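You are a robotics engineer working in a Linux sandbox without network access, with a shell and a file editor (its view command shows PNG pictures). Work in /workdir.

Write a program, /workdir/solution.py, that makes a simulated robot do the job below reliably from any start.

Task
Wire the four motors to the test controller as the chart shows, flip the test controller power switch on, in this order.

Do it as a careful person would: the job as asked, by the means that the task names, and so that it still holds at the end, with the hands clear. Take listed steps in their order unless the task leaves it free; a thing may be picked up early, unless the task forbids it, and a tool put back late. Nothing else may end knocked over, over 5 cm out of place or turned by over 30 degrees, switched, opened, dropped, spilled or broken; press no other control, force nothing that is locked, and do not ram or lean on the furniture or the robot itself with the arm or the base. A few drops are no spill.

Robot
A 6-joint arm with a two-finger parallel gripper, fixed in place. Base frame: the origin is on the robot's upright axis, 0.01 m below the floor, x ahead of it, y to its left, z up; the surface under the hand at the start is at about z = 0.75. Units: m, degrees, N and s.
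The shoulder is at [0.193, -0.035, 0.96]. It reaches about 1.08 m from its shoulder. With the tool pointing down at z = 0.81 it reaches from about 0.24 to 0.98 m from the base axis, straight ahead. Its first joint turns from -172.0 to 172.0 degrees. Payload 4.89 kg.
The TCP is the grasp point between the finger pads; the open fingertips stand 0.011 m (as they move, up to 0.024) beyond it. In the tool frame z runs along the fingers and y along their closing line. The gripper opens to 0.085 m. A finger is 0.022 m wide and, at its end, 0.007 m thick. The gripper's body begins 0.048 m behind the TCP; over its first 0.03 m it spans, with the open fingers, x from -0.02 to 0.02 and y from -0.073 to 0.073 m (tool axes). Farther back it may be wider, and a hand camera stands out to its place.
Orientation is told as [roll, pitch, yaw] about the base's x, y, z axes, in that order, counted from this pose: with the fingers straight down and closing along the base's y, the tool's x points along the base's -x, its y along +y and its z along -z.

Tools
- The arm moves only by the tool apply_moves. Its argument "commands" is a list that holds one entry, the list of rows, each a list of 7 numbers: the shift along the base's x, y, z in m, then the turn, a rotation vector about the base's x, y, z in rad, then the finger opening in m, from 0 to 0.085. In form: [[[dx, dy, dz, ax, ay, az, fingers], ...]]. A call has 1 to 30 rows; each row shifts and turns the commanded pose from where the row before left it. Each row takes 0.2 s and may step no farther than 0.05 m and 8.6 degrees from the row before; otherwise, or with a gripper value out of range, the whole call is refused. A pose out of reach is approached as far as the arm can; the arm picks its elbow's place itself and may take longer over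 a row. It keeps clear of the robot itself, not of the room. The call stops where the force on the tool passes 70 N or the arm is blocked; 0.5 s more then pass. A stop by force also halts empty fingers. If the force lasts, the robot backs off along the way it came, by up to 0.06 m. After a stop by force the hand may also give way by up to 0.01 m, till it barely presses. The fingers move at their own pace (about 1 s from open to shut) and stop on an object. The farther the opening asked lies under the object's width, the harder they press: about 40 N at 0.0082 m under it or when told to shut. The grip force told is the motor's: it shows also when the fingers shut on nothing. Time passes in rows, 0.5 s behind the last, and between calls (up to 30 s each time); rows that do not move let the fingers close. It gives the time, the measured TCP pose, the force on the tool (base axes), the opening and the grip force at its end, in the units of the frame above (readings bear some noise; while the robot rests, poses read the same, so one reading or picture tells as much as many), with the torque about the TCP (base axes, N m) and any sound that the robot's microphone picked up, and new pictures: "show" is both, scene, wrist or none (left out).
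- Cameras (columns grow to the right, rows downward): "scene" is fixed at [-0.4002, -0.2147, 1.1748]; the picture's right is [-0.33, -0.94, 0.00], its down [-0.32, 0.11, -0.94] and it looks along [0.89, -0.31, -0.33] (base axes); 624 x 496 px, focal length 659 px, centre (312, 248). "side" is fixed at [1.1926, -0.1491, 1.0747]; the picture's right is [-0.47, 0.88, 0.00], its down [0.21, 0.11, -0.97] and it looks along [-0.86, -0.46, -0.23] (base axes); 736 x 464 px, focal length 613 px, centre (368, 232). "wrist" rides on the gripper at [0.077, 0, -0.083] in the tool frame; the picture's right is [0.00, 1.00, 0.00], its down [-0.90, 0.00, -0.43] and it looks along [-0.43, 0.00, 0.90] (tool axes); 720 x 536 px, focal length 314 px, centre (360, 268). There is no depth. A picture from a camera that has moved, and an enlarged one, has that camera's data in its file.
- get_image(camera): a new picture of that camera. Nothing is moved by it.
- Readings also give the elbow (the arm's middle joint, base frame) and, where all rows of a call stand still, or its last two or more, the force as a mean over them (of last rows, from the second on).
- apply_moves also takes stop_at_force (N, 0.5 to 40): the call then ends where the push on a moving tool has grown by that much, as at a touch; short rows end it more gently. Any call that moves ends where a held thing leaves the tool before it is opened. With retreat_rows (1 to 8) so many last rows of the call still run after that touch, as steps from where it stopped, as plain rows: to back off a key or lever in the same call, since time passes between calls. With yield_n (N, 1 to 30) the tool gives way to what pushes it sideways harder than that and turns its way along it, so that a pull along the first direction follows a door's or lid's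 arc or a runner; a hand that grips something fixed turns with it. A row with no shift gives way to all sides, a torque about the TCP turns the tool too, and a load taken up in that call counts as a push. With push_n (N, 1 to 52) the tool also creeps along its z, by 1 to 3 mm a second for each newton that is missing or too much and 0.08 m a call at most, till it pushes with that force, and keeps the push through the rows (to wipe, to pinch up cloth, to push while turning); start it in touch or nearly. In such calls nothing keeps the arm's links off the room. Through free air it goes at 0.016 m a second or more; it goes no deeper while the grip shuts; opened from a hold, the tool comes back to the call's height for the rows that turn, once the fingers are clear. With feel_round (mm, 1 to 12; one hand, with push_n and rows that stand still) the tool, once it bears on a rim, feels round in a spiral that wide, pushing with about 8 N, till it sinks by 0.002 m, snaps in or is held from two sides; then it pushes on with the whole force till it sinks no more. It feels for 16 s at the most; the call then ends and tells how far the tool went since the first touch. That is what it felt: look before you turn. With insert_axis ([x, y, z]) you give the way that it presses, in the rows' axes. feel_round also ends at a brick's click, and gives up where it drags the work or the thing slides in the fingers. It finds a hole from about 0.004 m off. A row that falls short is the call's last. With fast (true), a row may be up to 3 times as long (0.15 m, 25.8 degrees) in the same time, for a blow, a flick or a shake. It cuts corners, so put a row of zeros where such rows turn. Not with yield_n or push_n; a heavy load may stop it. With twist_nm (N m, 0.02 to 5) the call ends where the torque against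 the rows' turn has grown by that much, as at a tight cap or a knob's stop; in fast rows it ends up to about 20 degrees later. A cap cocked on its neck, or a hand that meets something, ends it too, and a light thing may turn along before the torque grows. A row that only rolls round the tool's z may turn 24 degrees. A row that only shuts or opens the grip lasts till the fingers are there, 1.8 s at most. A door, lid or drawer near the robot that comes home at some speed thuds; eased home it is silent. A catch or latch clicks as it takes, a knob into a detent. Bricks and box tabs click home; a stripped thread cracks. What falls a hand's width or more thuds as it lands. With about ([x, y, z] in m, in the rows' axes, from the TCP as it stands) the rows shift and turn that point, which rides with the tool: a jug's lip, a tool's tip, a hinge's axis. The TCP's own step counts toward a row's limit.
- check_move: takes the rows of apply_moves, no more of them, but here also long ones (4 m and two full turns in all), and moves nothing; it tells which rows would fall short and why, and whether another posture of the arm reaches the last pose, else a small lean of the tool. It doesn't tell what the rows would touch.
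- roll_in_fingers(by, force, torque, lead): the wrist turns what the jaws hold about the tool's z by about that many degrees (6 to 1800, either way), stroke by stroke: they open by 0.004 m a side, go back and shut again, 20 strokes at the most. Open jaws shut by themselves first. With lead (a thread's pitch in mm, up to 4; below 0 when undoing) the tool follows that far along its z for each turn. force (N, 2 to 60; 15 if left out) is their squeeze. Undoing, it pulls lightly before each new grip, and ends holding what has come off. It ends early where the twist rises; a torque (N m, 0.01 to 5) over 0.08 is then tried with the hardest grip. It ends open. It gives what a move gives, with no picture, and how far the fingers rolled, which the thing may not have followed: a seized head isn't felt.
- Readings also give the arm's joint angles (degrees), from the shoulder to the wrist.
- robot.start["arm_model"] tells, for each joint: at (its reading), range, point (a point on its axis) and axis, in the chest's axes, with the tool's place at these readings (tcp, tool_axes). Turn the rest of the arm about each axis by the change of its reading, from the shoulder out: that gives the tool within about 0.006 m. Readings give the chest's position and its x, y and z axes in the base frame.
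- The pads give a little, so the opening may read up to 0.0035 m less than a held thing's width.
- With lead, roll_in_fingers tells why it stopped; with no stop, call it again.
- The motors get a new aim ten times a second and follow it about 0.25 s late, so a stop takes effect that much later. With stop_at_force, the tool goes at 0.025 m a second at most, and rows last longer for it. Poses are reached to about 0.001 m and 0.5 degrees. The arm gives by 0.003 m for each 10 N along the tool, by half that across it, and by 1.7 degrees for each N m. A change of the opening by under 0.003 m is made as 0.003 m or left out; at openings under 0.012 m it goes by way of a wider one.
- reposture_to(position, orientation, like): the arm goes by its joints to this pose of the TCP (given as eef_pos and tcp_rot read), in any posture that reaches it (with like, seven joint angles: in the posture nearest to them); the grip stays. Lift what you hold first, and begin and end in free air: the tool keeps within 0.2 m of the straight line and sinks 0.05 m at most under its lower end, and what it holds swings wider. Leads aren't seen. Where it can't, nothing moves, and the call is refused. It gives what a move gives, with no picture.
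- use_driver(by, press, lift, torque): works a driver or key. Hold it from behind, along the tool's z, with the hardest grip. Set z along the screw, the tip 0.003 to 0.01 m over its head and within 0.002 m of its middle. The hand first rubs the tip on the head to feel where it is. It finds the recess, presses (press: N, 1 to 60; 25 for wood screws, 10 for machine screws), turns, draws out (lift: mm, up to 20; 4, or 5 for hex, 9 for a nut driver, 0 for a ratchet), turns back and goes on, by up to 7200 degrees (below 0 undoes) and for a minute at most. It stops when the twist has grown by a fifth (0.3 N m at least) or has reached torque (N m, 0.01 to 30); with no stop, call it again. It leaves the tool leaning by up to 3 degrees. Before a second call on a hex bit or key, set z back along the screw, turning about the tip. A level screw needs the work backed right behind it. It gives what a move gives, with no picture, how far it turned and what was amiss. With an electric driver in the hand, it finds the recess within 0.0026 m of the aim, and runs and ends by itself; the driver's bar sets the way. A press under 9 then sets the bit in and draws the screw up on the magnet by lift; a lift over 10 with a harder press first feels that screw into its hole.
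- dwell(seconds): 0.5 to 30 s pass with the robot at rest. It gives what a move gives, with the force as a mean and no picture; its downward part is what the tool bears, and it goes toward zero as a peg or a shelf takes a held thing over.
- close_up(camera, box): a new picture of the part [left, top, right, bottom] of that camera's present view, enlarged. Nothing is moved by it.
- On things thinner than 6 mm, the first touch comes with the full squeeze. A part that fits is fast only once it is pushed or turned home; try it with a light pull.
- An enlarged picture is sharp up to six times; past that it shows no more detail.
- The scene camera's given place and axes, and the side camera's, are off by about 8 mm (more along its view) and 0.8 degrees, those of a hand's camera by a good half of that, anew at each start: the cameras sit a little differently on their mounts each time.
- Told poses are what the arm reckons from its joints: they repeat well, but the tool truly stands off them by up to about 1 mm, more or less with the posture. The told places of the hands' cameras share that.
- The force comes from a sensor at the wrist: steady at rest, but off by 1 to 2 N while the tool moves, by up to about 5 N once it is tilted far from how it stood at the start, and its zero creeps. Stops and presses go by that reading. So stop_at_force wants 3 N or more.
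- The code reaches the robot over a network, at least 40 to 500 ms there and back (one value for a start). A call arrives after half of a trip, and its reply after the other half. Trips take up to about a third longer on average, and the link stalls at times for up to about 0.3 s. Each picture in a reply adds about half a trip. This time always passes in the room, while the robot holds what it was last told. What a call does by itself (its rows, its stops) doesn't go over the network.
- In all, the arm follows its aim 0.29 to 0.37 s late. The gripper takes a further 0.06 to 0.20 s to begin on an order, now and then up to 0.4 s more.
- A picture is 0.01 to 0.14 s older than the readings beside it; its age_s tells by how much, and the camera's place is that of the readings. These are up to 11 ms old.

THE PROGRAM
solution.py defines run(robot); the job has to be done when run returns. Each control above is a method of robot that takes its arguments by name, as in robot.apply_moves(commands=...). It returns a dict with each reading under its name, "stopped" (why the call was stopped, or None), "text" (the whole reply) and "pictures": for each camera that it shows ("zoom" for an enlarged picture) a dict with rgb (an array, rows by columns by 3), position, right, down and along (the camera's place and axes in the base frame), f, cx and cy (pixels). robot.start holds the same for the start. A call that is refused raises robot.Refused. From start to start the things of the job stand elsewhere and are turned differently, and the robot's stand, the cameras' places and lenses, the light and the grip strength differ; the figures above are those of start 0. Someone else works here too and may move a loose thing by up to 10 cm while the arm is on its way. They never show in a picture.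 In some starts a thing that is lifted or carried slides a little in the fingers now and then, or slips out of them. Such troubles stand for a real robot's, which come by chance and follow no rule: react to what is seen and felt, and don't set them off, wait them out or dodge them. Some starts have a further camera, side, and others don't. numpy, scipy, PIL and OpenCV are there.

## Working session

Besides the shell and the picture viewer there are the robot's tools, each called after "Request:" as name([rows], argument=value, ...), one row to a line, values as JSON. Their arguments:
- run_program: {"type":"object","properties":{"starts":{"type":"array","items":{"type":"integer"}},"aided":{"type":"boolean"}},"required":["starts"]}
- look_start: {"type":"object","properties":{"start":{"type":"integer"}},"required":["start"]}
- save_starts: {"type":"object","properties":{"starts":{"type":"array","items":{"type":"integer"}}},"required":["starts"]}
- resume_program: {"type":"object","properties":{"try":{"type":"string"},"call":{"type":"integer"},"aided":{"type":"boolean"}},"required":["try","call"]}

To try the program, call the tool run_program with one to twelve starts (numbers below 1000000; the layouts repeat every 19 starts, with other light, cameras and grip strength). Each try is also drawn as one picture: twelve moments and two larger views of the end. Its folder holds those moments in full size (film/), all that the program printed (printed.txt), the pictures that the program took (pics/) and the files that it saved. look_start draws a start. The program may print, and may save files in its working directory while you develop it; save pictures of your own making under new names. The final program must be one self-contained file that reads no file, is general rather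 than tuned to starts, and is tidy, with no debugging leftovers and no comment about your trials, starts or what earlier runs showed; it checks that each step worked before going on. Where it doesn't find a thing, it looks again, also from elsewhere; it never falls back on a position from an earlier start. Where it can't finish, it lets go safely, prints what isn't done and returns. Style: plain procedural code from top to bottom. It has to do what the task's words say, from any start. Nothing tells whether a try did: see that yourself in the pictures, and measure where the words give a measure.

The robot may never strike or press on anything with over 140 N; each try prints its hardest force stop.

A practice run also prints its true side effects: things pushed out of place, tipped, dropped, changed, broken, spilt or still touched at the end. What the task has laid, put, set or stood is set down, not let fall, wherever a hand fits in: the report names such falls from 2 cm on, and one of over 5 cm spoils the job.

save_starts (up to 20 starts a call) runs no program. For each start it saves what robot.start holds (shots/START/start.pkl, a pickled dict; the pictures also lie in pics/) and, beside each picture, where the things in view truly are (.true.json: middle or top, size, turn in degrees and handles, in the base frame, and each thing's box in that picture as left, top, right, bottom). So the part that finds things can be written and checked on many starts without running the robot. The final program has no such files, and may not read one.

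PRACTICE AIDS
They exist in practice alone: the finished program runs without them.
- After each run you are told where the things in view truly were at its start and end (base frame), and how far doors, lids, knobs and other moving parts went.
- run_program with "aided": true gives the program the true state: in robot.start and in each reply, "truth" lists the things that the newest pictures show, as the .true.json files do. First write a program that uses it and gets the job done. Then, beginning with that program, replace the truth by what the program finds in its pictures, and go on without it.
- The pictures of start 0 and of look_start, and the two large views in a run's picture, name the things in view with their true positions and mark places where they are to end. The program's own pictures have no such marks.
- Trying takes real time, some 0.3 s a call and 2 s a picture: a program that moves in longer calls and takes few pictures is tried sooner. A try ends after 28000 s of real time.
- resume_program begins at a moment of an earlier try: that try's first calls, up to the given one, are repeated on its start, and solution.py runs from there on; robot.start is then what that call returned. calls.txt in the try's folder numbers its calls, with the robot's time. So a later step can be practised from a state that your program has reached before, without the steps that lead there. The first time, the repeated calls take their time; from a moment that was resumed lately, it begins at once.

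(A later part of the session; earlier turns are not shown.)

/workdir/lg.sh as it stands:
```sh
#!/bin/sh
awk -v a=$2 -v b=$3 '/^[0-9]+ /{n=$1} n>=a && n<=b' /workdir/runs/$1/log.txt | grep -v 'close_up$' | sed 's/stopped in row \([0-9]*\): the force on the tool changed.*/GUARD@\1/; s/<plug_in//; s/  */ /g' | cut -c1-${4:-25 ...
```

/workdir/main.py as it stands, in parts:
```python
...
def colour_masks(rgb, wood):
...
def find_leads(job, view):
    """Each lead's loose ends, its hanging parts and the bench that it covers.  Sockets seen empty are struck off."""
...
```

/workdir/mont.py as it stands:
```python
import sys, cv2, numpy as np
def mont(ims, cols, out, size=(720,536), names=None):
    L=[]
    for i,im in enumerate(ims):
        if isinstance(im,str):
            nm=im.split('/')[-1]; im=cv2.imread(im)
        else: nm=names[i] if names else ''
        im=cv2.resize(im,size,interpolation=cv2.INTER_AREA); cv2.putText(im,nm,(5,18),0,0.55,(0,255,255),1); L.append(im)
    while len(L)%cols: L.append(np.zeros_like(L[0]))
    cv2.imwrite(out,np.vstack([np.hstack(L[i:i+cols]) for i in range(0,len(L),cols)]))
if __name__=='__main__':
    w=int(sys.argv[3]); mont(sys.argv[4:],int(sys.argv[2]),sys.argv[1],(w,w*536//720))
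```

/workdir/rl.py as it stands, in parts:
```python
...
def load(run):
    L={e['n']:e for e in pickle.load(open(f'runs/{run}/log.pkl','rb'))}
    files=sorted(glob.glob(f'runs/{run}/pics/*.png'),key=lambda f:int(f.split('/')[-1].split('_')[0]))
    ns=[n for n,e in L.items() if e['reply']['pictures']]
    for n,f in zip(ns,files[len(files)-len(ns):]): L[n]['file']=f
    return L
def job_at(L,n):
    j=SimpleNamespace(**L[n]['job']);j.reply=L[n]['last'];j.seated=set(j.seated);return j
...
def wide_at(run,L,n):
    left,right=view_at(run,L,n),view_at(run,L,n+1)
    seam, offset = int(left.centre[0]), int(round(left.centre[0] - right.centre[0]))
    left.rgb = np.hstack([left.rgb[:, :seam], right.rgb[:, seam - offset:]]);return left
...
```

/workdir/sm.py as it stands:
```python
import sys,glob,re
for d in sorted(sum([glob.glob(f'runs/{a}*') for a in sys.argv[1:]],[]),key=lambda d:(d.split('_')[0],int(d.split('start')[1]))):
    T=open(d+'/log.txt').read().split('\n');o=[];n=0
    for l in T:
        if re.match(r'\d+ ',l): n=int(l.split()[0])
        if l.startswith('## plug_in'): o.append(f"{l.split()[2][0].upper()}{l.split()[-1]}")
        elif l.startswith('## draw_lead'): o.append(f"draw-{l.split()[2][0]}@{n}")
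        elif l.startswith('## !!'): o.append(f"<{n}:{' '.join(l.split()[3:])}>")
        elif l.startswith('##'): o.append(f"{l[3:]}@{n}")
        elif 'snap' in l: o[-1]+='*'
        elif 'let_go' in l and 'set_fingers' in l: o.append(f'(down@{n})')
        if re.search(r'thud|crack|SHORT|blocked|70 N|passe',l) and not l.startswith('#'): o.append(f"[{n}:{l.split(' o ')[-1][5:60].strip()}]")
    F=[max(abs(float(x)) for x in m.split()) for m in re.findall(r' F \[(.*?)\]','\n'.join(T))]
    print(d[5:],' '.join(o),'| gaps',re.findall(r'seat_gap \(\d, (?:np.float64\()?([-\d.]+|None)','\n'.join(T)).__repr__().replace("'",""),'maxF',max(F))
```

Request:
run_program(starts=[11,35,5,6,8,21,22,24,43,51,49,56], aided=true)

```text
start 11: the program ran to its end; ended at 462 s after 276 calls; force stops 0; side effects: none; picture: runs/016_start11/film.png
truly, at the start (base frame, m): red lead middle [0.489, -0.668, 0.746]; red plug middle [0.713, -0.65, 0.75], turned -85.0 degrees; red plug middle [0.263, -0.681, 0.75], turned 92.0 degrees; green lead middle [0.463, -0.543, 0.747]; green plug middle [0.687, -0.549, 0.75], turned -86.0 degrees; green plug middle [0.239, -0.527, 0.75], turned 87.0 degrees; blue lead middle [0.235, -0.687, 0.746]; blue plug middle [0.459, -0.715, 0.75], turned -97.0 degrees; blue plug middle [0.012, -0.656, 0.75], turned 82.0 degrees; yellow lead middle [0.402, -0.575, 0.746]; yellow plug middle [0.61, -0.507, 0.75], turned -59.0 degrees; yellow plug middle [0.181, -0.606, 0.75], turned 101.0 degrees; test controller power switch middle [0.339, -0.793, 0.825], turned to -22.0 degrees (shut -22.0, open 22.0)
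truly, at the end (base frame, m): red lead middle [0.509, -0.617, 0.757]; red plug middle [0.577, -0.729, 0.777], turned -176.0 degrees; red plug middle [0.469, -0.738, 0.777], turned -175.0 degrees; green lead middle [0.526, -0.627, 0.761]; green plug middle [0.657, -0.722, 0.777], turned -175.0 degrees; green plug middle [0.415, -0.742, 0.777], turned -175.0 degrees; blue lead middle [0.239, -0.656, 0.759]; blue plug middle [0.361, -0.747, 0.777], turned -175.0 degrees; blue plug middle [0.119, -0.767, 0.777], turned -175.0 degrees; yellow lead middle [0.235, -0.639, 0.759]; yellow plug middle [0.307, -0.751, 0.777], turned -175.0 degrees; yellow plug middle [0.198, -0.76, 0.777], turned -175.0 degrees; test controller power switch middle [0.324, -0.795, 0.825], turned to 22.0 degrees (shut -22.0, open 22.0)
truly, parts that move: test controller power switch turns from -22 (shut) to 22 (open) degrees: -22 at the start, -22 to 22 on the way, 22 at the end
All four motors are wired and the controller is on.

start 35: the program ran to its end; ended at 767 s after 408 calls; force stops 0; side effects: none; picture: runs/016_start35/film.png
truly, at the start (base frame, m): red lead middle [0.45, -0.594, 0.734]; red plug middle [0.673, -0.578, 0.738], turned -90.0 degrees; red plug middle [0.231, -0.642, 0.738], turned 102.0 degrees; green lead middle [0.242, -0.464, 0.733]; green plug middle [0.464, -0.502, 0.738], turned -100.0 degrees; green plug middle [0.02, -0.426, 0.738], turned 80.0 degrees; blue lead middle [0.323, -0.612, 0.733]; blue plug middle [0.544, -0.632, 0.738], turned -92.0 degrees; blue plug middle [0.103, -0.57, 0.738], turned 84.0 degrees; yellow lead middle [0.338, -0.442, 0.734]; yellow plug middle [0.563, -0.435, 0.738], turned -88.0 degrees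; yellow plug middle [0.113, -0.46, 0.738], turned 101.0 degrees; test controller power switch middle [0.248, -0.693, 0.812], turned to -22.0 degrees (shut -22.0, open 22.0)
truly, at the end (base frame, m): red lead middle [0.439, -0.542, 0.742]; red plug middle [0.492, -0.656, 0.764], turned 178.0 degrees; red plug middle [0.383, -0.652, 0.764], turned 179.0 degrees; green lead middle [0.452, -0.549, 0.747]; green plug middle [0.572, -0.659, 0.765], turned 178.0 degrees; green plug middle [0.329, -0.651, 0.765], turned 178.0 degrees; blue lead middle [0.153, -0.541, 0.745]; blue plug middle [0.275, -0.649, 0.764], turned 178.0 degrees; blue plug middle [0.033, -0.641, 0.764], turned 178.0 degrees; yellow lead middle [0.168, -0.528, 0.746]; yellow plug middle [0.221, -0.647, 0.765], turned 178.0 degrees; yellow plug middle [0.112, -0.644, 0.764], turned 178.0 degrees; test controller power switch middle [0.234, -0.692, 0.812], turned to 22.0 degrees (shut -22.0, open 22.0)
truly, parts that move: test controller power switch turns from -22 (shut) to 22 (open) degrees: -22 at the start, -22 to 22 on the way, 22 at the end
All four motors are wired and the controller is on.

start 5: the program ran to its end; ended at 754 s after 505 calls; force stops 0; side effects: none; picture: runs/016_start5/film.png
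truly, at the start (base frame, m): red lead middle [0.351, -0.522, 0.733]; red plug middle [0.577, -0.526, 0.738], turned -91.0 degrees; red plug middle [0.126, -0.517, 0.738], turned 89.0 degrees; green lead middle [0.257, -0.47, 0.733]; green plug middle [0.481, -0.492, 0.738], turned -96.0 degrees; green plug middle [0.033, -0.446, 0.738], turned 84.0 degrees; blue lead middle [0.134, -0.624, 0.733]; blue plug middle [0.358, -0.598, 0.738], turned -84.0 degrees; blue plug middle [-0.09, -0.649, 0.738], turned 96.0 degrees; yellow lead middle [0.226, -0.575, 0.733]; yellow plug middle [0.449, -0.542, 0.738], turned -82.0 degrees; yellow plug middle [0.003, -0.608, 0.738], turned 98.0 degrees; test controller power switch middle [0.226, -0.692, 0.812], turned to -22.0 degrees (shut -22.0, open 22.0)
truly, at the end (base frame, m): red lead middle [0.41, -0.534, 0.744]; red plug middle [0.47, -0.652, 0.764], turned 179.0 degrees; red plug middle [0.361, -0.65, 0.764], turned 179.0 degrees; green lead middle [0.428, -0.546, 0.748]; green plug middle [0.55, -0.654, 0.764], turned 179.0 degrees; green plug middle [0.307, -0.649, 0.765], turned 179.0 degrees; blue lead middle [0.132, -0.54, 0.748]; blue plug middle [0.253, -0.648, 0.764], turned 179.0 degrees; blue plug middle [0.011, -0.642, 0.764], turned 177.0 degrees; yellow lead middle [0.164, -0.534, 0.746]; yellow plug middle [0.199, -0.647, 0.765], turned 178.0 degrees; yellow plug middle [0.089, -0.644, 0.764], turned -178.0 degrees; test controller power switch middle [0.212, -0.692, 0.812], turned to 22.0 degrees (shut -22.0, open 22.0)
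truly, parts that move: test controller power switch turns from -22 (shut) to 22 (open) degrees: -22 at the start, -22 to 22 on the way, 22 at the end
yellow lead: the lead could not be drawn all the way; looking again
yellow lead: the lead could not be drawn all the way; looking again
yellow lead: the lead could not be drawn all the way; looking again
yellow lead: the lead could not be drawn all the way; looking again
All four motors are wired and the controller is on.

start 6: the program ran to its end; ended at 448 s after 310 calls; force stops 0; side effects: none; picture: runs/016_start6/film.png
truly, at the start (base frame, m): red lead middle [0.501, -0.557, 0.751]; red plug middle [0.726, -0.551, 0.755], turned -88.0 degrees; red plug middle [0.275, -0.566, 0.755], turned 92.0 degrees; green lead middle [0.359, -0.389, 0.751]; green plug middle [0.584, -0.381, 0.755], turned -88.0 degrees; green plug middle [0.134, -0.397, 0.755], turned 92.0 degrees; blue lead middle [0.398, -0.591, 0.751]; blue plug middle [0.623, -0.585, 0.755], turned -91.0 degrees; blue plug middle [0.174, -0.611, 0.755], turned 96.0 degrees; yellow lead middle [0.465, -0.477, 0.751]; yellow plug middle [0.689, -0.504, 0.755], turned -97.0 degrees; yellow plug middle [0.241, -0.45, 0.755], turned 83.0 degrees; test controller power switch middle [0.366, -0.661, 0.83], turned to -22.0 degrees (shut -22.0, open 22.0)
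truly, at the end (base frame, m): red lead middle [0.531, -0.483, 0.762]; red plug middle [0.603, -0.593, 0.782], turned -174.0 degrees; red plug middle [0.495, -0.604, 0.782], turned -174.0 degrees; green lead middle [0.551, -0.492, 0.766]; green plug middle [0.683, -0.585, 0.782], turned -174.0 degrees; green plug middle [0.441, -0.609, 0.782], turned -175.0 degrees; blue lead middle [0.256, -0.524, 0.763]; blue plug middle [0.387, -0.614, 0.782], turned -174.0 degrees; blue plug middle [0.146, -0.638, 0.782], turned -174.0 degrees; yellow lead middle [0.26, -0.508, 0.764]; yellow plug middle [0.334, -0.62, 0.782], turned -174.0 degrees; yellow plug middle [0.225, -0.63, 0.782], turned -174.0 degrees; test controller power switch middle [0.352, -0.662, 0.83], turned to 22.0 degrees (shut -22.0, open 22.0)
truly, parts that move: test controller power switch turns from -22 (shut) to 22 (open) degrees: -22 at the start, -22 to 22 on the way, 22 at the end
All four motors are wired and the controller is on.

start 8: the program ran to its end; ended at 652 s after 409 calls; force stops 0; side effects: none; picture: runs/016_start8/film.png
truly, at the start (base frame, m): red lead middle [0.385, -0.609, 0.742]; red plug middle [0.609, -0.582, 0.746], turned -83.0 degrees; red plug middle [0.161, -0.636, 0.746], turned 97.0 degrees; green lead middle [0.372, -0.518, 0.742]; green plug middle [0.597, -0.505, 0.746], turned -87.0 degrees; green plug middle [0.147, -0.53, 0.746], turned 93.0 degrees; blue lead middle [0.465, -0.693, 0.742]; blue plug middle [0.689, -0.698, 0.746], turned -91.0 degrees; blue plug middle [0.24, -0.691, 0.746], turned 92.0 degrees; yellow lead middle [0.504, -0.651, 0.743]; yellow plug middle [0.716, -0.625, 0.746], turned -105.0 degrees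; yellow plug middle [0.309, -0.757, 0.746], turned 118.0 degrees; test controller power switch middle [0.337, -0.801, 0.821], turned to -22.0 degrees (shut -22.0, open 22.0)
truly, at the end (base frame, m): red lead middle [0.513, -0.619, 0.753]; red plug middle [0.574, -0.731, 0.773], turned -174.0 degrees; red plug middle [0.465, -0.742, 0.773], turned -174.0 degrees; green lead middle [0.52, -0.63, 0.758]; green plug middle [0.653, -0.722, 0.773], turned -173.0 degrees; green plug middle [0.411, -0.748, 0.773], turned -174.0 degrees; blue lead middle [0.223, -0.663, 0.757]; blue plug middle [0.358, -0.754, 0.773], turned -174.0 degrees; blue plug middle [0.116, -0.78, 0.773], turned -174.0 degrees; yellow lead middle [0.262, -0.652, 0.753]; yellow plug middle [0.304, -0.76, 0.773], turned -174.0 degrees; yellow plug middle [0.195, -0.771, 0.773], turned -173.0 degrees; test controller power switch middle [0.322, -0.803, 0.821], turned to 22.0 degrees (shut -22.0, open 22.0)
truly, parts that move: test controller power switch turns from -22 (shut) to 22 (open) degrees: -22 at the start, -22 to 22 on the way, 22 at the end
yellow lead: the lead could not be drawn all the way; looking again
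All four motors are wired and the controller is on.

start 21: the program ran to its end; ended at 487 s after 298 calls; force stops 0; side effects: none; picture: runs/016_start21/film.png
truly, at the start (base frame, m): red lead middle [0.445, -0.696, 0.748]; red plug middle [0.66, -0.761, 0.751], turned -107.0 degrees; red plug middle [0.248, -0.593, 0.752], turned 48.0 degrees; green lead middle [0.287, -0.554, 0.747]; green plug middle [0.51, -0.587, 0.751], turned -102.0 degrees; green plug middle [0.063, -0.53, 0.751], turned 84.0 degrees; blue lead middle [0.365, -0.661, 0.747]; blue plug middle [0.587, -0.695, 0.751], turned -99.0 degrees; blue plug middle [0.141, -0.649, 0.751], turned 85.0 degrees; yellow lead middle [0.38, -0.542, 0.747]; yellow plug middle [0.601, -0.587, 0.751], turned -101.0 degrees; yellow plug middle [0.159, -0.497, 0.751], turned 78.0 degrees; test controller power switch middle [0.269, -0.804, 0.826], turned to -22.0 degrees (shut -22.0, open 22.0)
truly, at the end (base frame, m): red lead middle [0.46, -0.655, 0.758]; red plug middle [0.515, -0.776, 0.778], turned 176.0 degrees; red plug middle [0.406, -0.769, 0.778], turned 176.0 degrees; green lead middle [0.479, -0.668, 0.762]; green plug middle [0.595, -0.781, 0.778], turned 176.0 degrees; green plug middle [0.352, -0.765, 0.778], turned 176.0 degrees; blue lead middle [0.182, -0.649, 0.759]; blue plug middle [0.298, -0.762, 0.778], turned 176.0 degrees; blue plug middle [0.056, -0.745, 0.778], turned 176.0 degrees; yellow lead middle [0.19, -0.636, 0.76]; yellow plug middle [0.244, -0.758, 0.778], turned 176.0 degrees; yellow plug middle [0.136, -0.751, 0.778], turned 177.0 degrees; test controller power switch middle [0.255, -0.803, 0.826], turned to 22.0 degrees (shut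 -22.0, open 22.0)
truly, parts that move: test controller power switch turns from -22 (shut) to 22 (open) degrees: -22 at the start, -22 to 22 on the way, 22 at the end
All four motors are wired and the controller is on.

start 22: the program ran to its end; ended at 494 s after 310 calls; force stops 0; side effects: none; picture: runs/016_start22/film.png
truly, at the start (base frame, m): red lead middle [0.203, -0.695, 0.751]; red plug middle [0.428, -0.688, 0.755], turned -89.0 degrees; red plug middle [-0.022, -0.703, 0.755], turned 92.0 degrees; green lead middle [0.273, -0.465, 0.751]; green plug middle [0.499, -0.465, 0.755], turned -90.0 degrees; green plug middle [0.048, -0.466, 0.755], turned 90.0 degrees; blue lead middle [0.306, -0.663, 0.751]; blue plug middle [0.531, -0.681, 0.755], turned -96.0 degrees; blue plug middle [0.081, -0.645, 0.755], turned 85.0 degrees; yellow lead middle [0.38, -0.513, 0.751]; yellow plug middle [0.606, -0.505, 0.755], turned -88.0 degrees; yellow plug middle [0.155, -0.521, 0.755], turned 92.0 degrees; test controller power switch middle [0.244, -0.766, 0.83], turned to -22.0 degrees (shut -22.0, open 22.0)
truly, at the end (base frame, m): red lead middle [0.43, -0.609, 0.763]; red plug middle [0.488, -0.727, 0.782], turned 178.0 degrees; red plug middle [0.379, -0.725, 0.782], turned 179.0 degrees; green lead middle [0.448, -0.62, 0.767]; green plug middle [0.568, -0.729, 0.782], turned 179.0 degrees; green plug middle [0.325, -0.724, 0.782], turned 179.0 degrees; blue lead middle [0.151, -0.615, 0.763]; blue plug middle [0.271, -0.722, 0.782], turned 179.0 degrees; blue plug middle [0.028, -0.717, 0.782], turned 179.0 degrees; yellow lead middle [0.157, -0.602, 0.764]; yellow plug middle [0.217, -0.721, 0.782], turned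 179.0 degrees; yellow plug middle [0.108, -0.719, 0.782], turned 179.0 degrees; test controller power switch middle [0.23, -0.766, 0.83], turned to 22.0 degrees (shut -22.0, open 22.0)
truly, parts that move: test controller power switch turns from -22 (shut) to 22 (open) degrees: -22 at the start, -22 to 22 on the way, 22 at the end
All four motors are wired and the controller is on.

start 24: the program ran to its end; ended at 475 s after 313 calls; force stops 0; side effects: none; picture: runs/016_start24/film.png
truly, at the start (base frame, m): red lead middle [0.351, -0.522, 0.74]; red plug middle [0.577, -0.526, 0.745], turned -91.0 degrees; red plug middle [0.126, -0.517, 0.745], turned 89.0 degrees; green lead middle [0.257, -0.47, 0.74]; green plug middle [0.481, -0.492, 0.745], turned -96.0 degrees; green plug middle [0.033, -0.446, 0.745], turned 84.0 degrees; blue lead middle [0.134, -0.624, 0.74]; blue plug middle [0.358, -0.598, 0.745], turned -84.0 degrees; blue plug middle [-0.09, -0.649, 0.745], turned 96.0 degrees; yellow lead middle [0.226, -0.575, 0.74]; yellow plug middle [0.449, -0.542, 0.745], turned -82.0 degrees; yellow plug middle [0.003, -0.608, 0.745], turned 98.0 degrees; test controller power switch middle [0.226, -0.692, 0.82], turned to -22.0 degrees (shut -22.0, open 22.0); wiring chart middle [0.195, -0.856, 0.85], turned -180.0 degrees
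truly, at the end (base frame, m): red lead middle [0.474, -0.572, 0.752]; red plug middle [0.47, -0.653, 0.772], turned 179.0 degrees; red plug middle [0.361, -0.65, 0.772], turned 178.0 degrees; green lead middle [0.43, -0.547, 0.753]; green plug middle [0.55, -0.654, 0.772], turned 179.0 degrees; green plug middle [0.307, -0.649, 0.772], turned 178.0 degrees; blue lead middle [0.121, -0.549, 0.754]; blue plug middle [0.253, -0.648, 0.772], turned 179.0 degrees; blue plug middle [0.01, -0.643, 0.772], turned 179.0 degrees; yellow lead middle [0.187, -0.541, 0.753]; yellow plug middle [0.199, -0.647, 0.772], turned 178.0 degrees; yellow plug middle [0.09, -0.644, 0.772], turned 179.0 degrees; test controller power switch middle [0.212, -0.692, 0.82], turned to 22.0 degrees (shut -22.0, open 22.0)
truly, parts that move: test controller power switch turns from -22 (shut) to 22 (open) degrees: -22 at the start, -22 to 22 on the way, 22 at the end
All four motors are wired and the controller is on.

start 43: the program ran to its end; ended at 565 s after 323 calls; force stops 0; side effects: none; picture: runs/016_start43/film.png
truly, at the start (base frame, m): red lead middle [0.351, -0.522, 0.748]; red plug middle [0.577, -0.526, 0.753], turned -91.0 degrees; red plug middle [0.126, -0.517, 0.753], turned 89.0 degrees; green lead middle [0.257, -0.47, 0.748]; green plug middle [0.481, -0.492, 0.753], turned -96.0 degrees; green plug middle [0.033, -0.446, 0.753], turned 84.0 degrees; blue lead middle [0.134, -0.624, 0.748]; blue plug middle [0.358, -0.598, 0.753], turned -84.0 degrees; blue plug middle [-0.09, -0.649, 0.753], turned 96.0 degrees; yellow lead middle [0.226, -0.575, 0.748]; yellow plug middle [0.449, -0.542, 0.753], turned -82.0 degrees; yellow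 plug middle [0.003, -0.608, 0.753], turned 98.0 degrees; test controller power switch middle [0.226, -0.692, 0.828], turned to -22.0 degrees (shut -22.0, open 22.0); wiring chart middle [0.195, -0.856, 0.858], turned -180.0 degrees
truly, at the end (base frame, m): red lead middle [0.473, -0.57, 0.762]; red plug middle [0.47, -0.652, 0.78], turned 179.0 degrees; red plug middle [0.361, -0.65, 0.78], turned 179.0 degrees; green lead middle [0.429, -0.547, 0.761]; green plug middle [0.55, -0.654, 0.78], turned 179.0 degrees; green plug middle [0.307, -0.649, 0.78], turned 179.0 degrees; blue lead middle [0.121, -0.549, 0.762]; blue plug middle [0.253, -0.648, 0.78], turned 179.0 degrees; blue plug middle [0.01, -0.642, 0.78], turned 180.0 degrees; yellow lead middle [0.186, -0.54, 0.761]; yellow plug middle [0.2, -0.647, 0.78], turned 178.0 degrees; yellow plug middle [0.09, -0.644, 0.78], turned 179.0 degrees; test controller power switch middle [0.212, -0.692, 0.828], turned to 22.0 degrees (shut -22.0, open 22.0)
truly, parts that move: test controller power switch turns from -22 (shut) to 22 (open) degrees: -22 at the start, -22 to 22 on the way, 22 at the end
All four motors are wired and the controller is on.

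start 51: the program ran to its end; ended at 476 s after 310 calls; force stops 0; side effects: none; picture: runs/016_start51/film.png
truly, at the start (base frame, m): red lead middle [0.232, -0.541, 0.736]; red plug middle [0.452, -0.516, 0.74], turned -69.0 degrees; red plug middle [0.009, -0.521, 0.74], turned 85.0 degrees; green lead middle [0.356, -0.531, 0.735]; green plug middle [0.563, -0.618, 0.74], turned -108.0 degrees; green plug middle [0.147, -0.446, 0.74], turned 66.0 degrees; blue lead middle [0.244, -0.617, 0.735]; blue plug middle [0.468, -0.641, 0.74], turned -96.0 degrees; blue plug middle [0.02, -0.593, 0.74], turned 84.0 degrees; yellow lead middle [0.442, -0.588, 0.735]; yellow plug middle [0.652, -0.659, 0.74], turned -102.0 degrees; yellow plug middle [0.234, -0.509, 0.74], turned 80.0 degrees; test controller power switch middle [0.232, -0.743, 0.815], turned to -22.0 degrees (shut -22.0, open 22.0)
truly, at the end (base frame, m): red lead middle [0.435, -0.605, 0.746]; red plug middle [0.479, -0.728, 0.767], turned 173.0 degrees; red plug middle [0.371, -0.715, 0.767], turned 173.0 degrees; green lead middle [0.449, -0.618, 0.75]; green plug middle [0.558, -0.737, 0.767], turned 173.0 degrees; green plug middle [0.317, -0.708, 0.767], turned 173.0 degrees; blue lead middle [0.153, -0.584, 0.747]; blue plug middle [0.264, -0.702, 0.767], turned 173.0 degrees; blue plug middle [0.022, -0.673, 0.767], turned 173.0 degrees; yellow lead middle [0.193, -0.579, 0.748]; yellow plug middle [0.21, -0.696, 0.767], turned 173.0 degrees; yellow plug middle [0.102, -0.683, 0.767], turned 173.0 degrees; test controller power switch middle [0.218, -0.741, 0.815], turned to 22.0 degrees (shut -22.0, open 22.0)
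truly, parts that move: test controller power switch turns from -22 (shut) to 22 (open) degrees: -22 at the start, -22 to 22 on the way, 22 at the end
All four motors are wired and the controller is on.

start 49: the program ran to its end; ended at 493 s after 293 calls; force stops 0; side effects: none; picture: runs/016_start49/film.png
truly, at the start (base frame, m): red lead middle [0.488, -0.668, 0.752]; red plug middle [0.713, -0.65, 0.756], turned -85.0 degrees; red plug middle [0.263, -0.681, 0.756], turned 92.0 degrees; green lead middle [0.463, -0.543, 0.753]; green plug middle [0.687, -0.549, 0.756], turned -86.0 degrees; green plug middle [0.238, -0.527, 0.756], turned 87.0 degrees; blue lead middle [0.235, -0.687, 0.752]; blue plug middle [0.458, -0.716, 0.756], turned -97.0 degrees; blue plug middle [0.012, -0.656, 0.756], turned 82.0 degrees; yellow lead middle [0.402, -0.575, 0.752]; yellow plug middle [0.61, -0.507, 0.756], turned -59.0 degrees; yellow plug middle [0.181, -0.606, 0.756], turned 101.0 degrees; test controller power switch middle [0.339, -0.793, 0.831], turned to -22.0 degrees (shut -22.0, open 22.0)
truly, at the end (base frame, m): red lead middle [0.514, -0.616, 0.763]; red plug middle [0.577, -0.729, 0.783], turned -175.0 degrees; red plug middle [0.468, -0.738, 0.783], turned -175.0 degrees; green lead middle [0.525, -0.627, 0.767]; green plug middle [0.657, -0.722, 0.783], turned -175.0 degrees; green plug middle [0.415, -0.742, 0.783], turned -175.0 degrees; blue lead middle [0.236, -0.654, 0.764]; blue plug middle [0.361, -0.747, 0.783], turned -175.0 degrees; blue plug middle [0.119, -0.767, 0.783], turned -175.0 degrees; yellow lead middle [0.235, -0.639, 0.765]; yellow plug middle [0.307, -0.751, 0.783], turned -175.0 degrees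; yellow plug middle [0.198, -0.761, 0.783], turned -175.0 degrees; test controller power switch middle [0.324, -0.795, 0.831], turned to 22.0 degrees (shut -22.0, open 22.0)
truly, parts that move: test controller power switch turns from -22 (shut) to 22 (open) degrees: -22 at the start, -22 to 22 on the way, 22 at the end
All four motors are wired and the controller is on.

start 56: the program ran to its end; ended at 531 s after 311 calls; force stops 0; side effects: none; picture: runs/016_start56/film.png
truly, at the start (base frame, m): red lead middle [0.396, -0.637, 0.742]; red plug middle [0.62, -0.619, 0.746], turned -87.0 degrees; red plug middle [0.175, -0.678, 0.746], turned 105.0 degrees; green lead middle [0.154, -0.541, 0.742]; green plug middle [0.375, -0.567, 0.746], turned -111.0 degrees; green plug middle [-0.069, -0.567, 0.746], turned 100.0 degrees; blue lead middle [0.328, -0.598, 0.742]; blue plug middle [0.544, -0.65, 0.747], turned -115.0 degrees; blue plug middle [0.114, -0.628, 0.746], turned 119.0 degrees; yellow lead middle [0.354, -0.488, 0.742]; yellow plug middle [0.579, -0.478, 0.746], turned -87.0 degrees; yellow plug middle [0.129, -0.499, 0.746], turned 93.0 degrees; test controller power switch middle [0.193, -0.726, 0.821], turned to -22.0 degrees (shut -22.0, open 22.0)
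truly, at the end (base frame, m): red lead middle [0.386, -0.576, 0.753]; red plug middle [0.438, -0.695, 0.773], turned 177.0 degrees; red plug middle [0.33, -0.689, 0.773], turned 177.0 degrees; green lead middle [0.4, -0.587, 0.757]; green plug middle [0.518, -0.699, 0.773], turned 177.0 degrees; green plug middle [0.276, -0.686, 0.773], turned 177.0 degrees; blue lead middle [0.114, -0.574, 0.754]; blue plug middle [0.222, -0.683, 0.773], turned 177.0 degrees; blue plug middle [-0.021, -0.67, 0.773], turned 177.0 degrees; yellow lead middle [0.112, -0.559, 0.755]; yellow plug middle [0.168, -0.68, 0.773], turned 177.0 degrees; yellow plug middle [0.059, -0.674, 0.773], turned 177.0 degrees; test controller power switch middle [0.179, -0.725, 0.821], turned to 22.0 degrees (shut -22.0, open 22.0)
truly, parts that move: test controller power switch turns from -22 (shut) to 22 (open) degrees: -22 at the start, -22 to 22 on the way, 22 at the end
All four motors are wired and the controller is on.
```

```bash
cd /workdir && python3 sm.py 016; python3 ins.py 1.3 016 | cut -c1-200; python3 rl.py 016_start5 90 400; grep -n "held_plug \[14.4" runs/01[34]*/log.txt
```

```text
016_start5 B0* B3* draw-y@84 Y1* draw-y@124 <136:the lead could not be drawn all the way> (down@138) draw-y@143 <155:the lead could not be drawn all the way> (down@157) draw-y@162 <174:the lead could not be drawn all the way> (down@176) draw-y@181 <193:the lead could not be drawn all the way> (down@195) draw-y@200 Y2* R6* R5* draw-g@286 draw-g@303 G7 (down@331) draw-g@336 draw-g@353 draw-g@370 draw-g@387 draw-g@404 G7* G4* | gaps [-0.0, 0.6, -0.2, -0.5, -0.5, -0.1, 0.0, -0.4] maxF 30.8
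016_start6 draw-b@37 draw-b@54 B0* B3* R6* R5* Y1* draw-y@186 Y2* G7* G4* | gaps [-0.8, 0.2, -0.1, -0.5, -0.4, 0.2, 0.3, 0.0] maxF 21.3
016_start8 draw-y@37 Y1* draw-y@77 <89:the lead could not be drawn all the way> (down@91) draw-y@96 draw-y@113 Y2* draw-b@165 draw-b@182 draw-b@199 B0* B3* R6* draw-r@285 R5* G7* G4* | gaps [-0.5, 0.1, -0.5, -0.6, -0.6, -0.3, -0.2, -0.6] maxF 21.5
016_start11 draw-b@37 B0* B3* R6* R5* G7* G4* Y1* Y2* | gaps [-0.0, -0.2, -0.3, -0.4, -0.5, -0.3, -0.3, -0.3] maxF 24.0
016_start21 draw-r@37 R6* R5* B0* draw-b@123 B3* G7* G4* Y1* Y2* | gaps [-0.4, -0.1, -0.5, -0.4, -0.1, -0.1, 0.1, -0.0] maxF 21.9
016_start22 R6 (down@49) draw-r@54 R6* R5* B0* draw-b@140 B3* Y1* Y2* G7* G4* | gaps [-0.1, -0.1, -0.2, -0.1, -0.2, -0.2, 0.1, -0.2] maxF 21.8
016_start24 B0 (down@52) B0* B3* draw-y@103 Y1* Y2* R6* draw-r@189 R5* G7* G4* | gaps [-1.0, -0.4, -0.6, -0.6, -0.8, -0.6, -0.3, 0.0] maxF 19.5
016_start35 draw-r@38 R6* R5* draw-b@101 draw-b@118 draw-b@135 draw-b@156 B0* draw-b@200 draw-b@221 B3* Y1* Y2* draw-g@307 G7* G4* | gaps [-0.7, -0.2, -0.3, -0.3, -0.5, -0.2, -0.3, 0.1] maxF 22.3
016_start43 B0 (down@52) B0* B3* draw-y@113 Y1* Y2* R6* draw-r@199 R5* G7* G4* | gaps [-0.1, -0.1, -0.1, -0.4, -0.4, -0.3, -0.1, -0.3] maxF 19.7
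016_start49 draw-b@37 B0* B3* R6* draw-r@123 R5* G7* G4* Y1* Y2* | gaps [-0.1, -0.2, -0.4, -0.5, -0.8, -0.4, -0.5, -0.4] maxF 19.8
016_start51 B0* B3* Y1* Y2* R6* draw-r@153 draw-r@170 R5 (down@198) R5* G7* G4* | gaps [-0.6, -0.2, -0.4, -0.3, -0.3, -0.3, -0.2, -0.0] maxF 19.6
016_start56 B0* B3* draw-r@84 R6* draw-r@124 R5* G7* draw-g@187 G4* Y1* Y2* | gaps [-0.2, 0.1, -0.1, -0.1, -0.4, -0.4, -0.4, -0.5] maxF 21.9
016_start21 177 g7 [ 2.5  0.6  0.   0.2 16.2  0.2 -0.9 -5.7 17.8  4.7  0.7  0.   0. ] -1 False
016_start21 182 g7 [ 2.8  0.3  0.3  0.2 16.2  0.1 -0.6 -3.  14.   0.2  1.1 -0.8 -1.4] 1 True
016_start43 71 b0 [ 1.5  0.3  3.8 -0.7  2.8 -0.4 -0.2  0.5 19.3  6.4  0.6  0.   0. ] -1 False
016_start43 76 b0 [ 1.6  0.3  3.3 -0.8  1.5 -0.5 -0.2  0.7 15.3  0.7  0.6  0.   0. ] -1 False
016_start43 81 b0 [ 1.7  0.7  3.2 -0.7  1.6 -0.3  0.   0.8 17.9  7.2  0.9  0.3  2.9] 1 True
016_start5 51 b0 [ 2.4 -0.5  0.6  0.1 13.5 -0.1 -0.1  0.3 12.2  2.8  2.7 -0.3 -3.4] 2 True
hx hy hz hyaw hpitch mx mz Fx Fy Fz depth F2x F2z 99
[ 2.4 -0.1  2.2 -0.   6.6  0.1 -0.2 -0.6 11.4  2.9  2.9  0.6  0.7]
[1.  0.6 0.7 0.4 3.5 0.2 0.3 1.2 2.5 1.4 0.8 1.2 1.4]
[ 1.  -1.7  0.  -1.7 -1.  -0.6 -0.9 -5.7  7.6  0.   0.6 -2.2 -3.4]
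[ 9.3  0.8  4.1  0.6 30.   0.5  0.7  2.3 19.3  7.2  4.3  3.   3.7]
runs/013_start6/log.txt:134:   == held_plug [14.4 0.5 2.9 | 2.7 6.1 0.0] expected [2.3 0.0 1.9 | 0.0 5.6 0.0]
```

View /workdir/tmp/m.png

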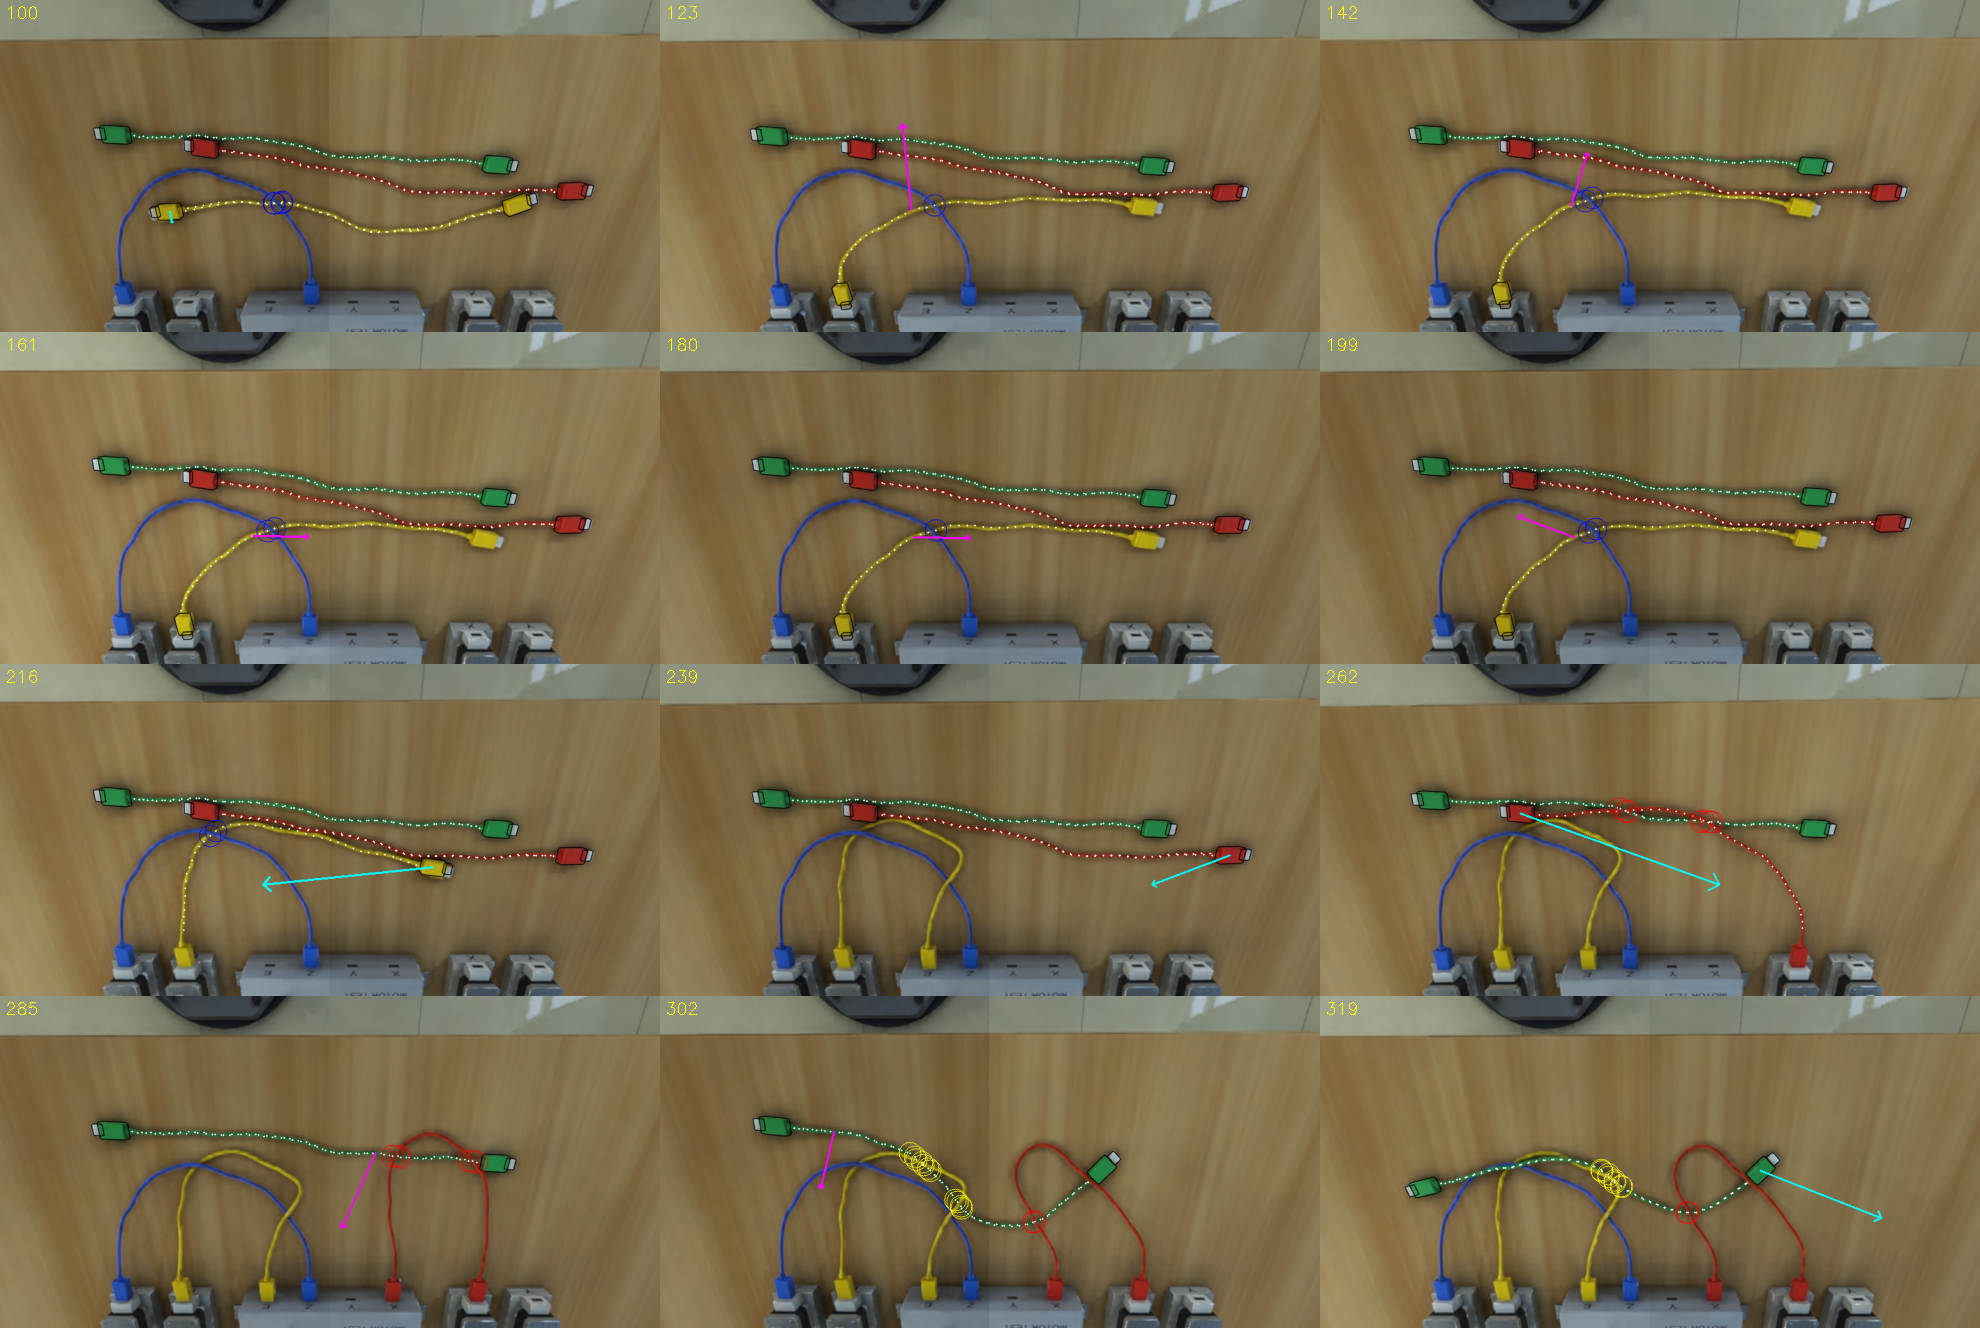

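```bash
cd /workdir && ./lg.sh 016_start5 100 143 | cut -c1-240;  ./lg.sh 016_start5 196 240 | cut -c1-240
```

```text
 == find_leads red [] [-147, 190, 171] [288, 138, 2]; green [] [-247, 205, 176] [193, 169, -4]; blue [0, 3] ; yellow [] [226, 121, 22]u28bu29b [-203, 115, 182]u11bu12b
## plug_in yellow [-203.1 114.6 7.0 | 182.0 0.0 0.0] -> 1
103 t134.2 travel<pick_plug 12 [-201.4 114.9 114.5 | -177.7 -6.0 -0.3] F [0.5 0.7 0. ] o 28.6 
104 t135.9 travel<pick_plug 5 [-201.3 114.5 49.7 | -177.6 -6.1 -0.2] F [0.8 0.6 0.4] o 28.6 
106 t137.2 pick_plug 2 [-200.8 115.1 27.1 | -170.7 -5.9 0.4] F [0.5 0.3 0.9] o 28.6 
107 t139.1 pick_plug 6 [-200.1 114.4 4.7 | -170.7 -6.3 0.0] F [ 0.3 -0.2 0.9] o 28.6 
108 t140.5 set_fingers<pick_plug 2 [-200.2 114.6 4.9 | -170.7 -6.3 0.0] F [0.2 0.1 0.2] o 18.0 
110 t144.9 carry 14 [-190.6 110.4 36.1 | -90.0 -4.8 -0.2] F [-0.2 0.4 -0.2] o 18.0 
 == held_plug [2.9 -0.3 2.0 | -0.4 6.2 0.0] expected [2.6 -0.0 3.5 | 0.0 4.8 0.0]
112 t148.8 insert 5 [-189.5 39.3 31.9 | -90.1 -6.1 0.2] F [ 0.2 0.3 -0.3] o 18.0 
 == held_plug [2.5 -0.4 2.6 | -0.3 6.4 0.0] expected [2.9 -0.3 2.0 | -0.4 6.2 0.0]
 == mouth_offset [-0.2 0. -0.5]
114 t150.2 insert 3 [-189.7 29.5 31.2 | -90.1 -6.5 -0.1] F [ 0.9 0.1 -0.3] o 18.0 
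115 t152.3 insert 7 [-189.8 22.5 31.9 | -90.1 -6.0 -0.1] F [ 0. 12.5 5.4] o 18.0 
 == tip_depth 2.7
116 t154.2 press_home<insert 6 [-189.8 16.7 31.8 | -90.0 -5.6 -0.1] F [-1. 20.6 6.9] o 18.0 snap 
117 t155.5 press_home<insert 3 [-189.8 16.7 31.6 | -90.0 -6.5 -0.1] F [-0. 0.5 2.8] o 18.0 
118 t157.0 set_fingers<leave_socket<insert 2 [-189.7 16.6 30.6 | -90.0 -6.5 -0.1] F [ 0.6 1. -0.1] o 27.9 
119 t158.3 leave_socket<insert 3 [-190.4 19.1 45.1 | -90.1 -6.5 -0.1] F [0.5 0.7 0. ] o 27.9 
120 t161.8 rise<travel<survey 4 [-190.2 19.3 115.2 | -90.0 -6.5 -0.1] F [ 0.2 0.1 -0.1] o 27.9 
122 t164.5 travel<survey 10 [0.1 159.9 334.7 | -90.1 0.1 0.2] F [0.6 1.4 0.4] o 84.7 
 == find_leads red [] [-147, 190, 172] [289, 138, 1]; green [] [-247, 205, 175] [194, 170, -4]; blue [0, 3] ; yellow [1] [-204, 0, 276]u18b
## draw_lead yellow plug [-203.6 -0.2 7.0 | 275.9 0.0 0.0] grasp [-97.7 116.5 1.0 | -158.1 0.0 0.0] goal [-97.7 216.5 5.0 | -158.1 0.0 0.0]
126 t168.1 travel<draw_lead 9 [-97.7 116.9 114.6 | -158.0 0.2 -0.1] F [0.4 0.4 0.5] o 15.3 
127 t169.8 travel<draw_lead 5 [-97.5 116.5 50.0 | -158.0 0.0 0.0] F [0.6 1. 0.1] o 15.3 
129 t170.9 draw_lead 2 [-97.1 115.9 24.9 | -158.0 0.0 0.0] F [0.7 0.6 0.4] o 15.3 
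130 t172.4 draw_lead 1 [-97.1 115.9 6.1 | -158.0 0.0 0.0] F [0.9 0.4 1. ] o 15.3 
131 t175.0 draw_lead 9 [-97.2 115.4 -0.1 | -158.0 0.0 0.0] F [0.3 1. 0.9] o 15.3 GUARD@9
132 t175.9 draw_lead 1 [-97.2 115.4 -0.1 | -158.0 0.0 0.0] F [0.1 1.1 0.7] o 15.3 
133 t177.3 set_fingers<draw_lead 2 [-98.2 116.1 -0.1 | -158.5 0.0 0.0] F [0.3 0.6 0.7] o 2.4 
135 t179.9 draw_lead 8 [-99.1 133.8 18.5 | -158.4 -0.3 0.2] F [-2.7 -2.8 0.5] o 2.4 GUARD@3
136 t181.1 give_slack<draw_lead 1 [-96.3 121.8 17.8 | -157.9 0.2 -0.1] F [0.9 1.4 0.4] o 2.4 
## !! draw_lead the lead could not be drawn all the way
137 t182.8 let_go 5 [-96.6 121.7 4.6 | -157.9 0.2 -0.1] F [1.2 1.1 0.5] o 2.4 
138 t184.3 set_fingers<let_go 2 [-96.6 121.7 4.6 | -157.9 0.2 -0.1] F [1. 0.9 0.4] o 14.3 
139 t189.4 rise<travel<survey 5 [-96.4 122.5 114.6 | -157.9 0.2 -0.1] F [0.8 0.3 0. ] o 14.3 
141 t192.1 travel<survey 10 [0.8 160.5 335.3 | -89.9 0.0 0.3] F [ 0.5 1.3 -0.2] o 85.3 
 == find_leads red [] [-147, 190, 172] [289, 138, 1]; green [] [-247, 205, 176] [194, 170, -4]; blue [0, 3] ; yellow [1] [-202, 0, 274]u17bu18b
## draw_lead yellow plug [-202.2 -0.1 7.0 | 273.8 0.0 0.0] grasp [-97.0 120.5 1.0 | -158.2 0.0 0.0] goal [-70.2 185.1 5.0 | -158.2 0.0 0.0]
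196 t273.1 rise<travel<survey 5 [-93.5 125.2 114.6 | -156.8 0.1 0.4] F [0.8 0.4 0. ] o 15.0 
198 t275.8 travel<survey 10 [0.1 160.0 334.8 | -90.1 -0.2 -0.1] F [ 0.5 1.2 -0.1] o 85.3 
 == find_leads red [] [-147, 190, 172] [288, 138, 2]; green [] [-247, 205, 175] [193, 170, -4]; blue [0, 3] ; yellow [1] [-202, -1, 273]u17bu18b
## draw_lead yellow plug [-202.4 -0.7 7.0 | 273.0 0.0 0.0] grasp [-96.0 121.0 1.0 | -157.0 0.0 0.0] goal [-160.6 147.7 5.0 | -157.0 0.0 0.0]
202 t279.3 travel<draw_lead 9 [-96.4 120.5 115.0 | -157.1 0.0 -0.3] F [1.1 1.3 0.8] o 15.0 
203 t281.0 travel<draw_lead 5 [-95.5 121.1 49.8 | -157.0 0.3 0.0] F [ 0.5 0.5 -0.2] o 15.0 
205 t282.2 draw_lead 2 [-96.4 122.4 24.9 | -157.0 0.3 0.0] F [0.4 0.9 0.4] o 15.0 
206 t283.6 draw_lead 1 [-96.5 122.9 6.1 | -157.0 0.3 0.0] F [0.9 0.4 0.2] o 15.0 
207 t286.0 draw_lead 9 [-96.6 122.6 0.1 | -157.0 0.3 0.0] F [0.5 0.8 0.3] o 15.0 GUARD@9
208 t286.9 draw_lead 1 [-96.8 122.5 0.1 | -157.0 -0.4 -0.1] F [1.4 1.2 0.1] o 15.0 
209 t288.4 set_fingers<draw_lead 2 [-96.8 122.5 0.1 | -157.0 -0.5 -0.1] F [1.2 0.8 0.4] o 2.7 
211 t293.1 draw_lead 6 [-161.0 148.1 4.7 | -157.0 -0.4 -0.1] F [1.5 1.3 0.5] o 2.7 
212 t294.6 set_fingers<draw_lead 2 [-161.0 148.1 4.7 | -157.0 -0.4 -0.1] F [1.6 0.7 0.7] o 15.0 
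213 t299.6 rise<travel<survey 5 [-160.8 148.4 115.4 | -157.0 -0.5 -0.1] F [ 0.1 1.6 -0.3] o 15.0 
215 t302.4 travel<survey 10 [-0.2 159.7 335.0 | -89.9 -0.2 -0.3] F [0.6 0.8 0.2] o 85.3 
 == find_leads red [] [-147, 190, 171] [289, 138, 1]; green [] [-247, 205, 175] [194, 170, -3]; blue [0, 3] ; yellow [1] [124, 124, -6]u25bu26b
## plug_in yellow [123.8 124.1 7.0 | -6.4 0.0 0.0] -> 2
219 t306.4 travel<pick_plug 12 [122.2 124.5 114.0 | -6.2 -5.7 0.0] F [ 0.9 1.2 -0.1] o 28.6 
220 t308.1 travel<pick_plug 5 [122.2 124.1 49.8 | -6.3 -6.2 -0.1] F [1.2 1. 0.8] o 28.6 
222 t309.4 pick_plug 2 [121.8 123.8 27.0 | -14.1 -6.1 0.0] F [0.9 0.9 0. ] o 28.6 
223 t311.3 pick_plug 6 [121.8 123.9 5.2 | -14.2 -6.1 0.0] F [0.8 1. 0.8] o 28.6 
224 t312.8 set_fingers<pick_plug 2 [121.8 123.9 5.2 | -14.2 -6.1 0.0] F [1.1 0.9 0.8] o 18.0 
226 t323.0 carry 13 [-81.1 109.9 36.5 | -89.8 -4.3 0.1] F [ 0.7 0.4 -0.4] o 18.0 
 == held_plug [3.4 -0.3 2.0 | 0.1 6.2 0.0] expected [2.4 -0.0 3.2 | 0.0 4.2 0.0]
228 t326.8 insert 5 [-80.8 40.5 31.2 | -89.8 -6.0 0.1] F [ 1. 1.2 -0.6] o 18.0 
 == held_plug [3.9 -0.4 0.0 | 0.0 6.0 0.0] expected [3.4 -0.3 2.0 | 0.1 6.2 0.0]
 == mouth_offset [ 0.1 0. -0.2]
230 t328.3 insert 3 [-80.4 31.0 33.7 | -89.8 -6.0 0.1] F [1.2 0.6 0.6] o 18.0 
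231 t330.4 insert 7 [-80.7 23.1 34.3 | -90.3 -5.6 0.0] F [0.6 9.4 1.7] o 18.0 
 == tip_depth 3.8
232 t332.3 press_home<insert 6 [-80.4 18.0 34.2 | -90.0 -5.2 0.0] F [ 0.3 20.2 3.9] o 18.0 snap 
233 t333.4 press_home<insert 2 [-80.4 17.9 34.0 | -90.3 -5.8 0.1] F [2.7 4.2 0.4] o 18.0 
234 t334.9 set_fingers<leave_socket<insert 2 [-80.6 17.4 34.3 | -90.2 -6.1 0.0] F [1.2 0.3 0.7] o 27.9 
235 t336.1 leave_socket<insert 3 [-80.3 19.7 48.1 | -90.2 -6.1 0.0] F [ 1.1 0.1 -0.4] o 27.9 
236 t339.5 rise<travel<survey 4 [-80.5 20.5 115.0 | -90.2 -6.1 0.0] F [1. 0.3 0.1] o 27.9 
238 t341.9 travel<survey 8 [-0.3 159.8 335.1 | -90.2 -0.1 -0.1] F [ 0.7 0.4 -0.1] o 84.7 
 == find_leads red [] [289, 138, 1] [-147, 190, 173]; green [] [-247, 206, 176] [193, 170, -3]; blue [0, 3] ; yellow [1, 2] 
## plug_in red [288.6 137.9 7.0 | 1.3 0.0 0.0] -> 6
```

```bash
cd /workdir && cat > t1.py <<'E'
from rl import *
run='016_start5';L=load(run);n=123
v=wide_at(run,L,n);j=job_at(L,n);print(j.wood)
masks=colour_masks(v.rgb,j.wood)
o=main.lying_plug
def lp(*a):
    r=o(*a);print(a[2],a[3],r);return r
main.lying_plug=lp
find_leads(j,v)
im=v.rgb[...,::-1].copy();m=im.copy();m[masks['yellow']>0]=(255,0,255);m[masks['white']>0]=(255,255,0)
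cv2.imwrite('tmp/m.png',cv2.resize(np.vstack([im[250:,250:1050],m[250:,250:1050]]),None,fx=2,fy=2))
E
python3 t1.py
```

```text
(0.2168445587158203, 0.23550796508789062)
red [0.2848 0.1372 0.007 ] (array([0.2886, 0.1377, 0.007 , 1.4483, 0.    , 0.    ]), 2.639705882352941)
red [-0.1483  0.1906  0.007 ] (array([ -0.1468,   0.1903,   0.007 , 171.6711,   0.    ,   0.    ]), 2.7024793388429753)
green [-0.2393  0.2044  0.007 ] (array([ -0.2469,   0.2054,   0.007 , 175.4014,   0.    ,   0.    ]), 2.75)
green [0.1978 0.1688 0.007 ] (array([ 0.1937,  0.1695,  0.007 , -3.5355,  0.    ,  0.    ]), 2.7)
green [-0.259   0.2024  0.007 ] (array([ -0.2469,   0.2054,   0.007 , 175.4014,   0.    ,   0.    ]), 2.75)
yellow [0.1899 0.1214 0.007 ] (array([ 0.1884,  0.1224,  0.007 , -1.9323,  0.    ,  0.    ]), 1.8022747156605425)
yellow [-0.2017  0.0165  0.007 ] (array([ -0.2036,  -0.0002,   0.007 , 275.8598,   0.    ,   0.    ]), 1.8194444444444446)
```

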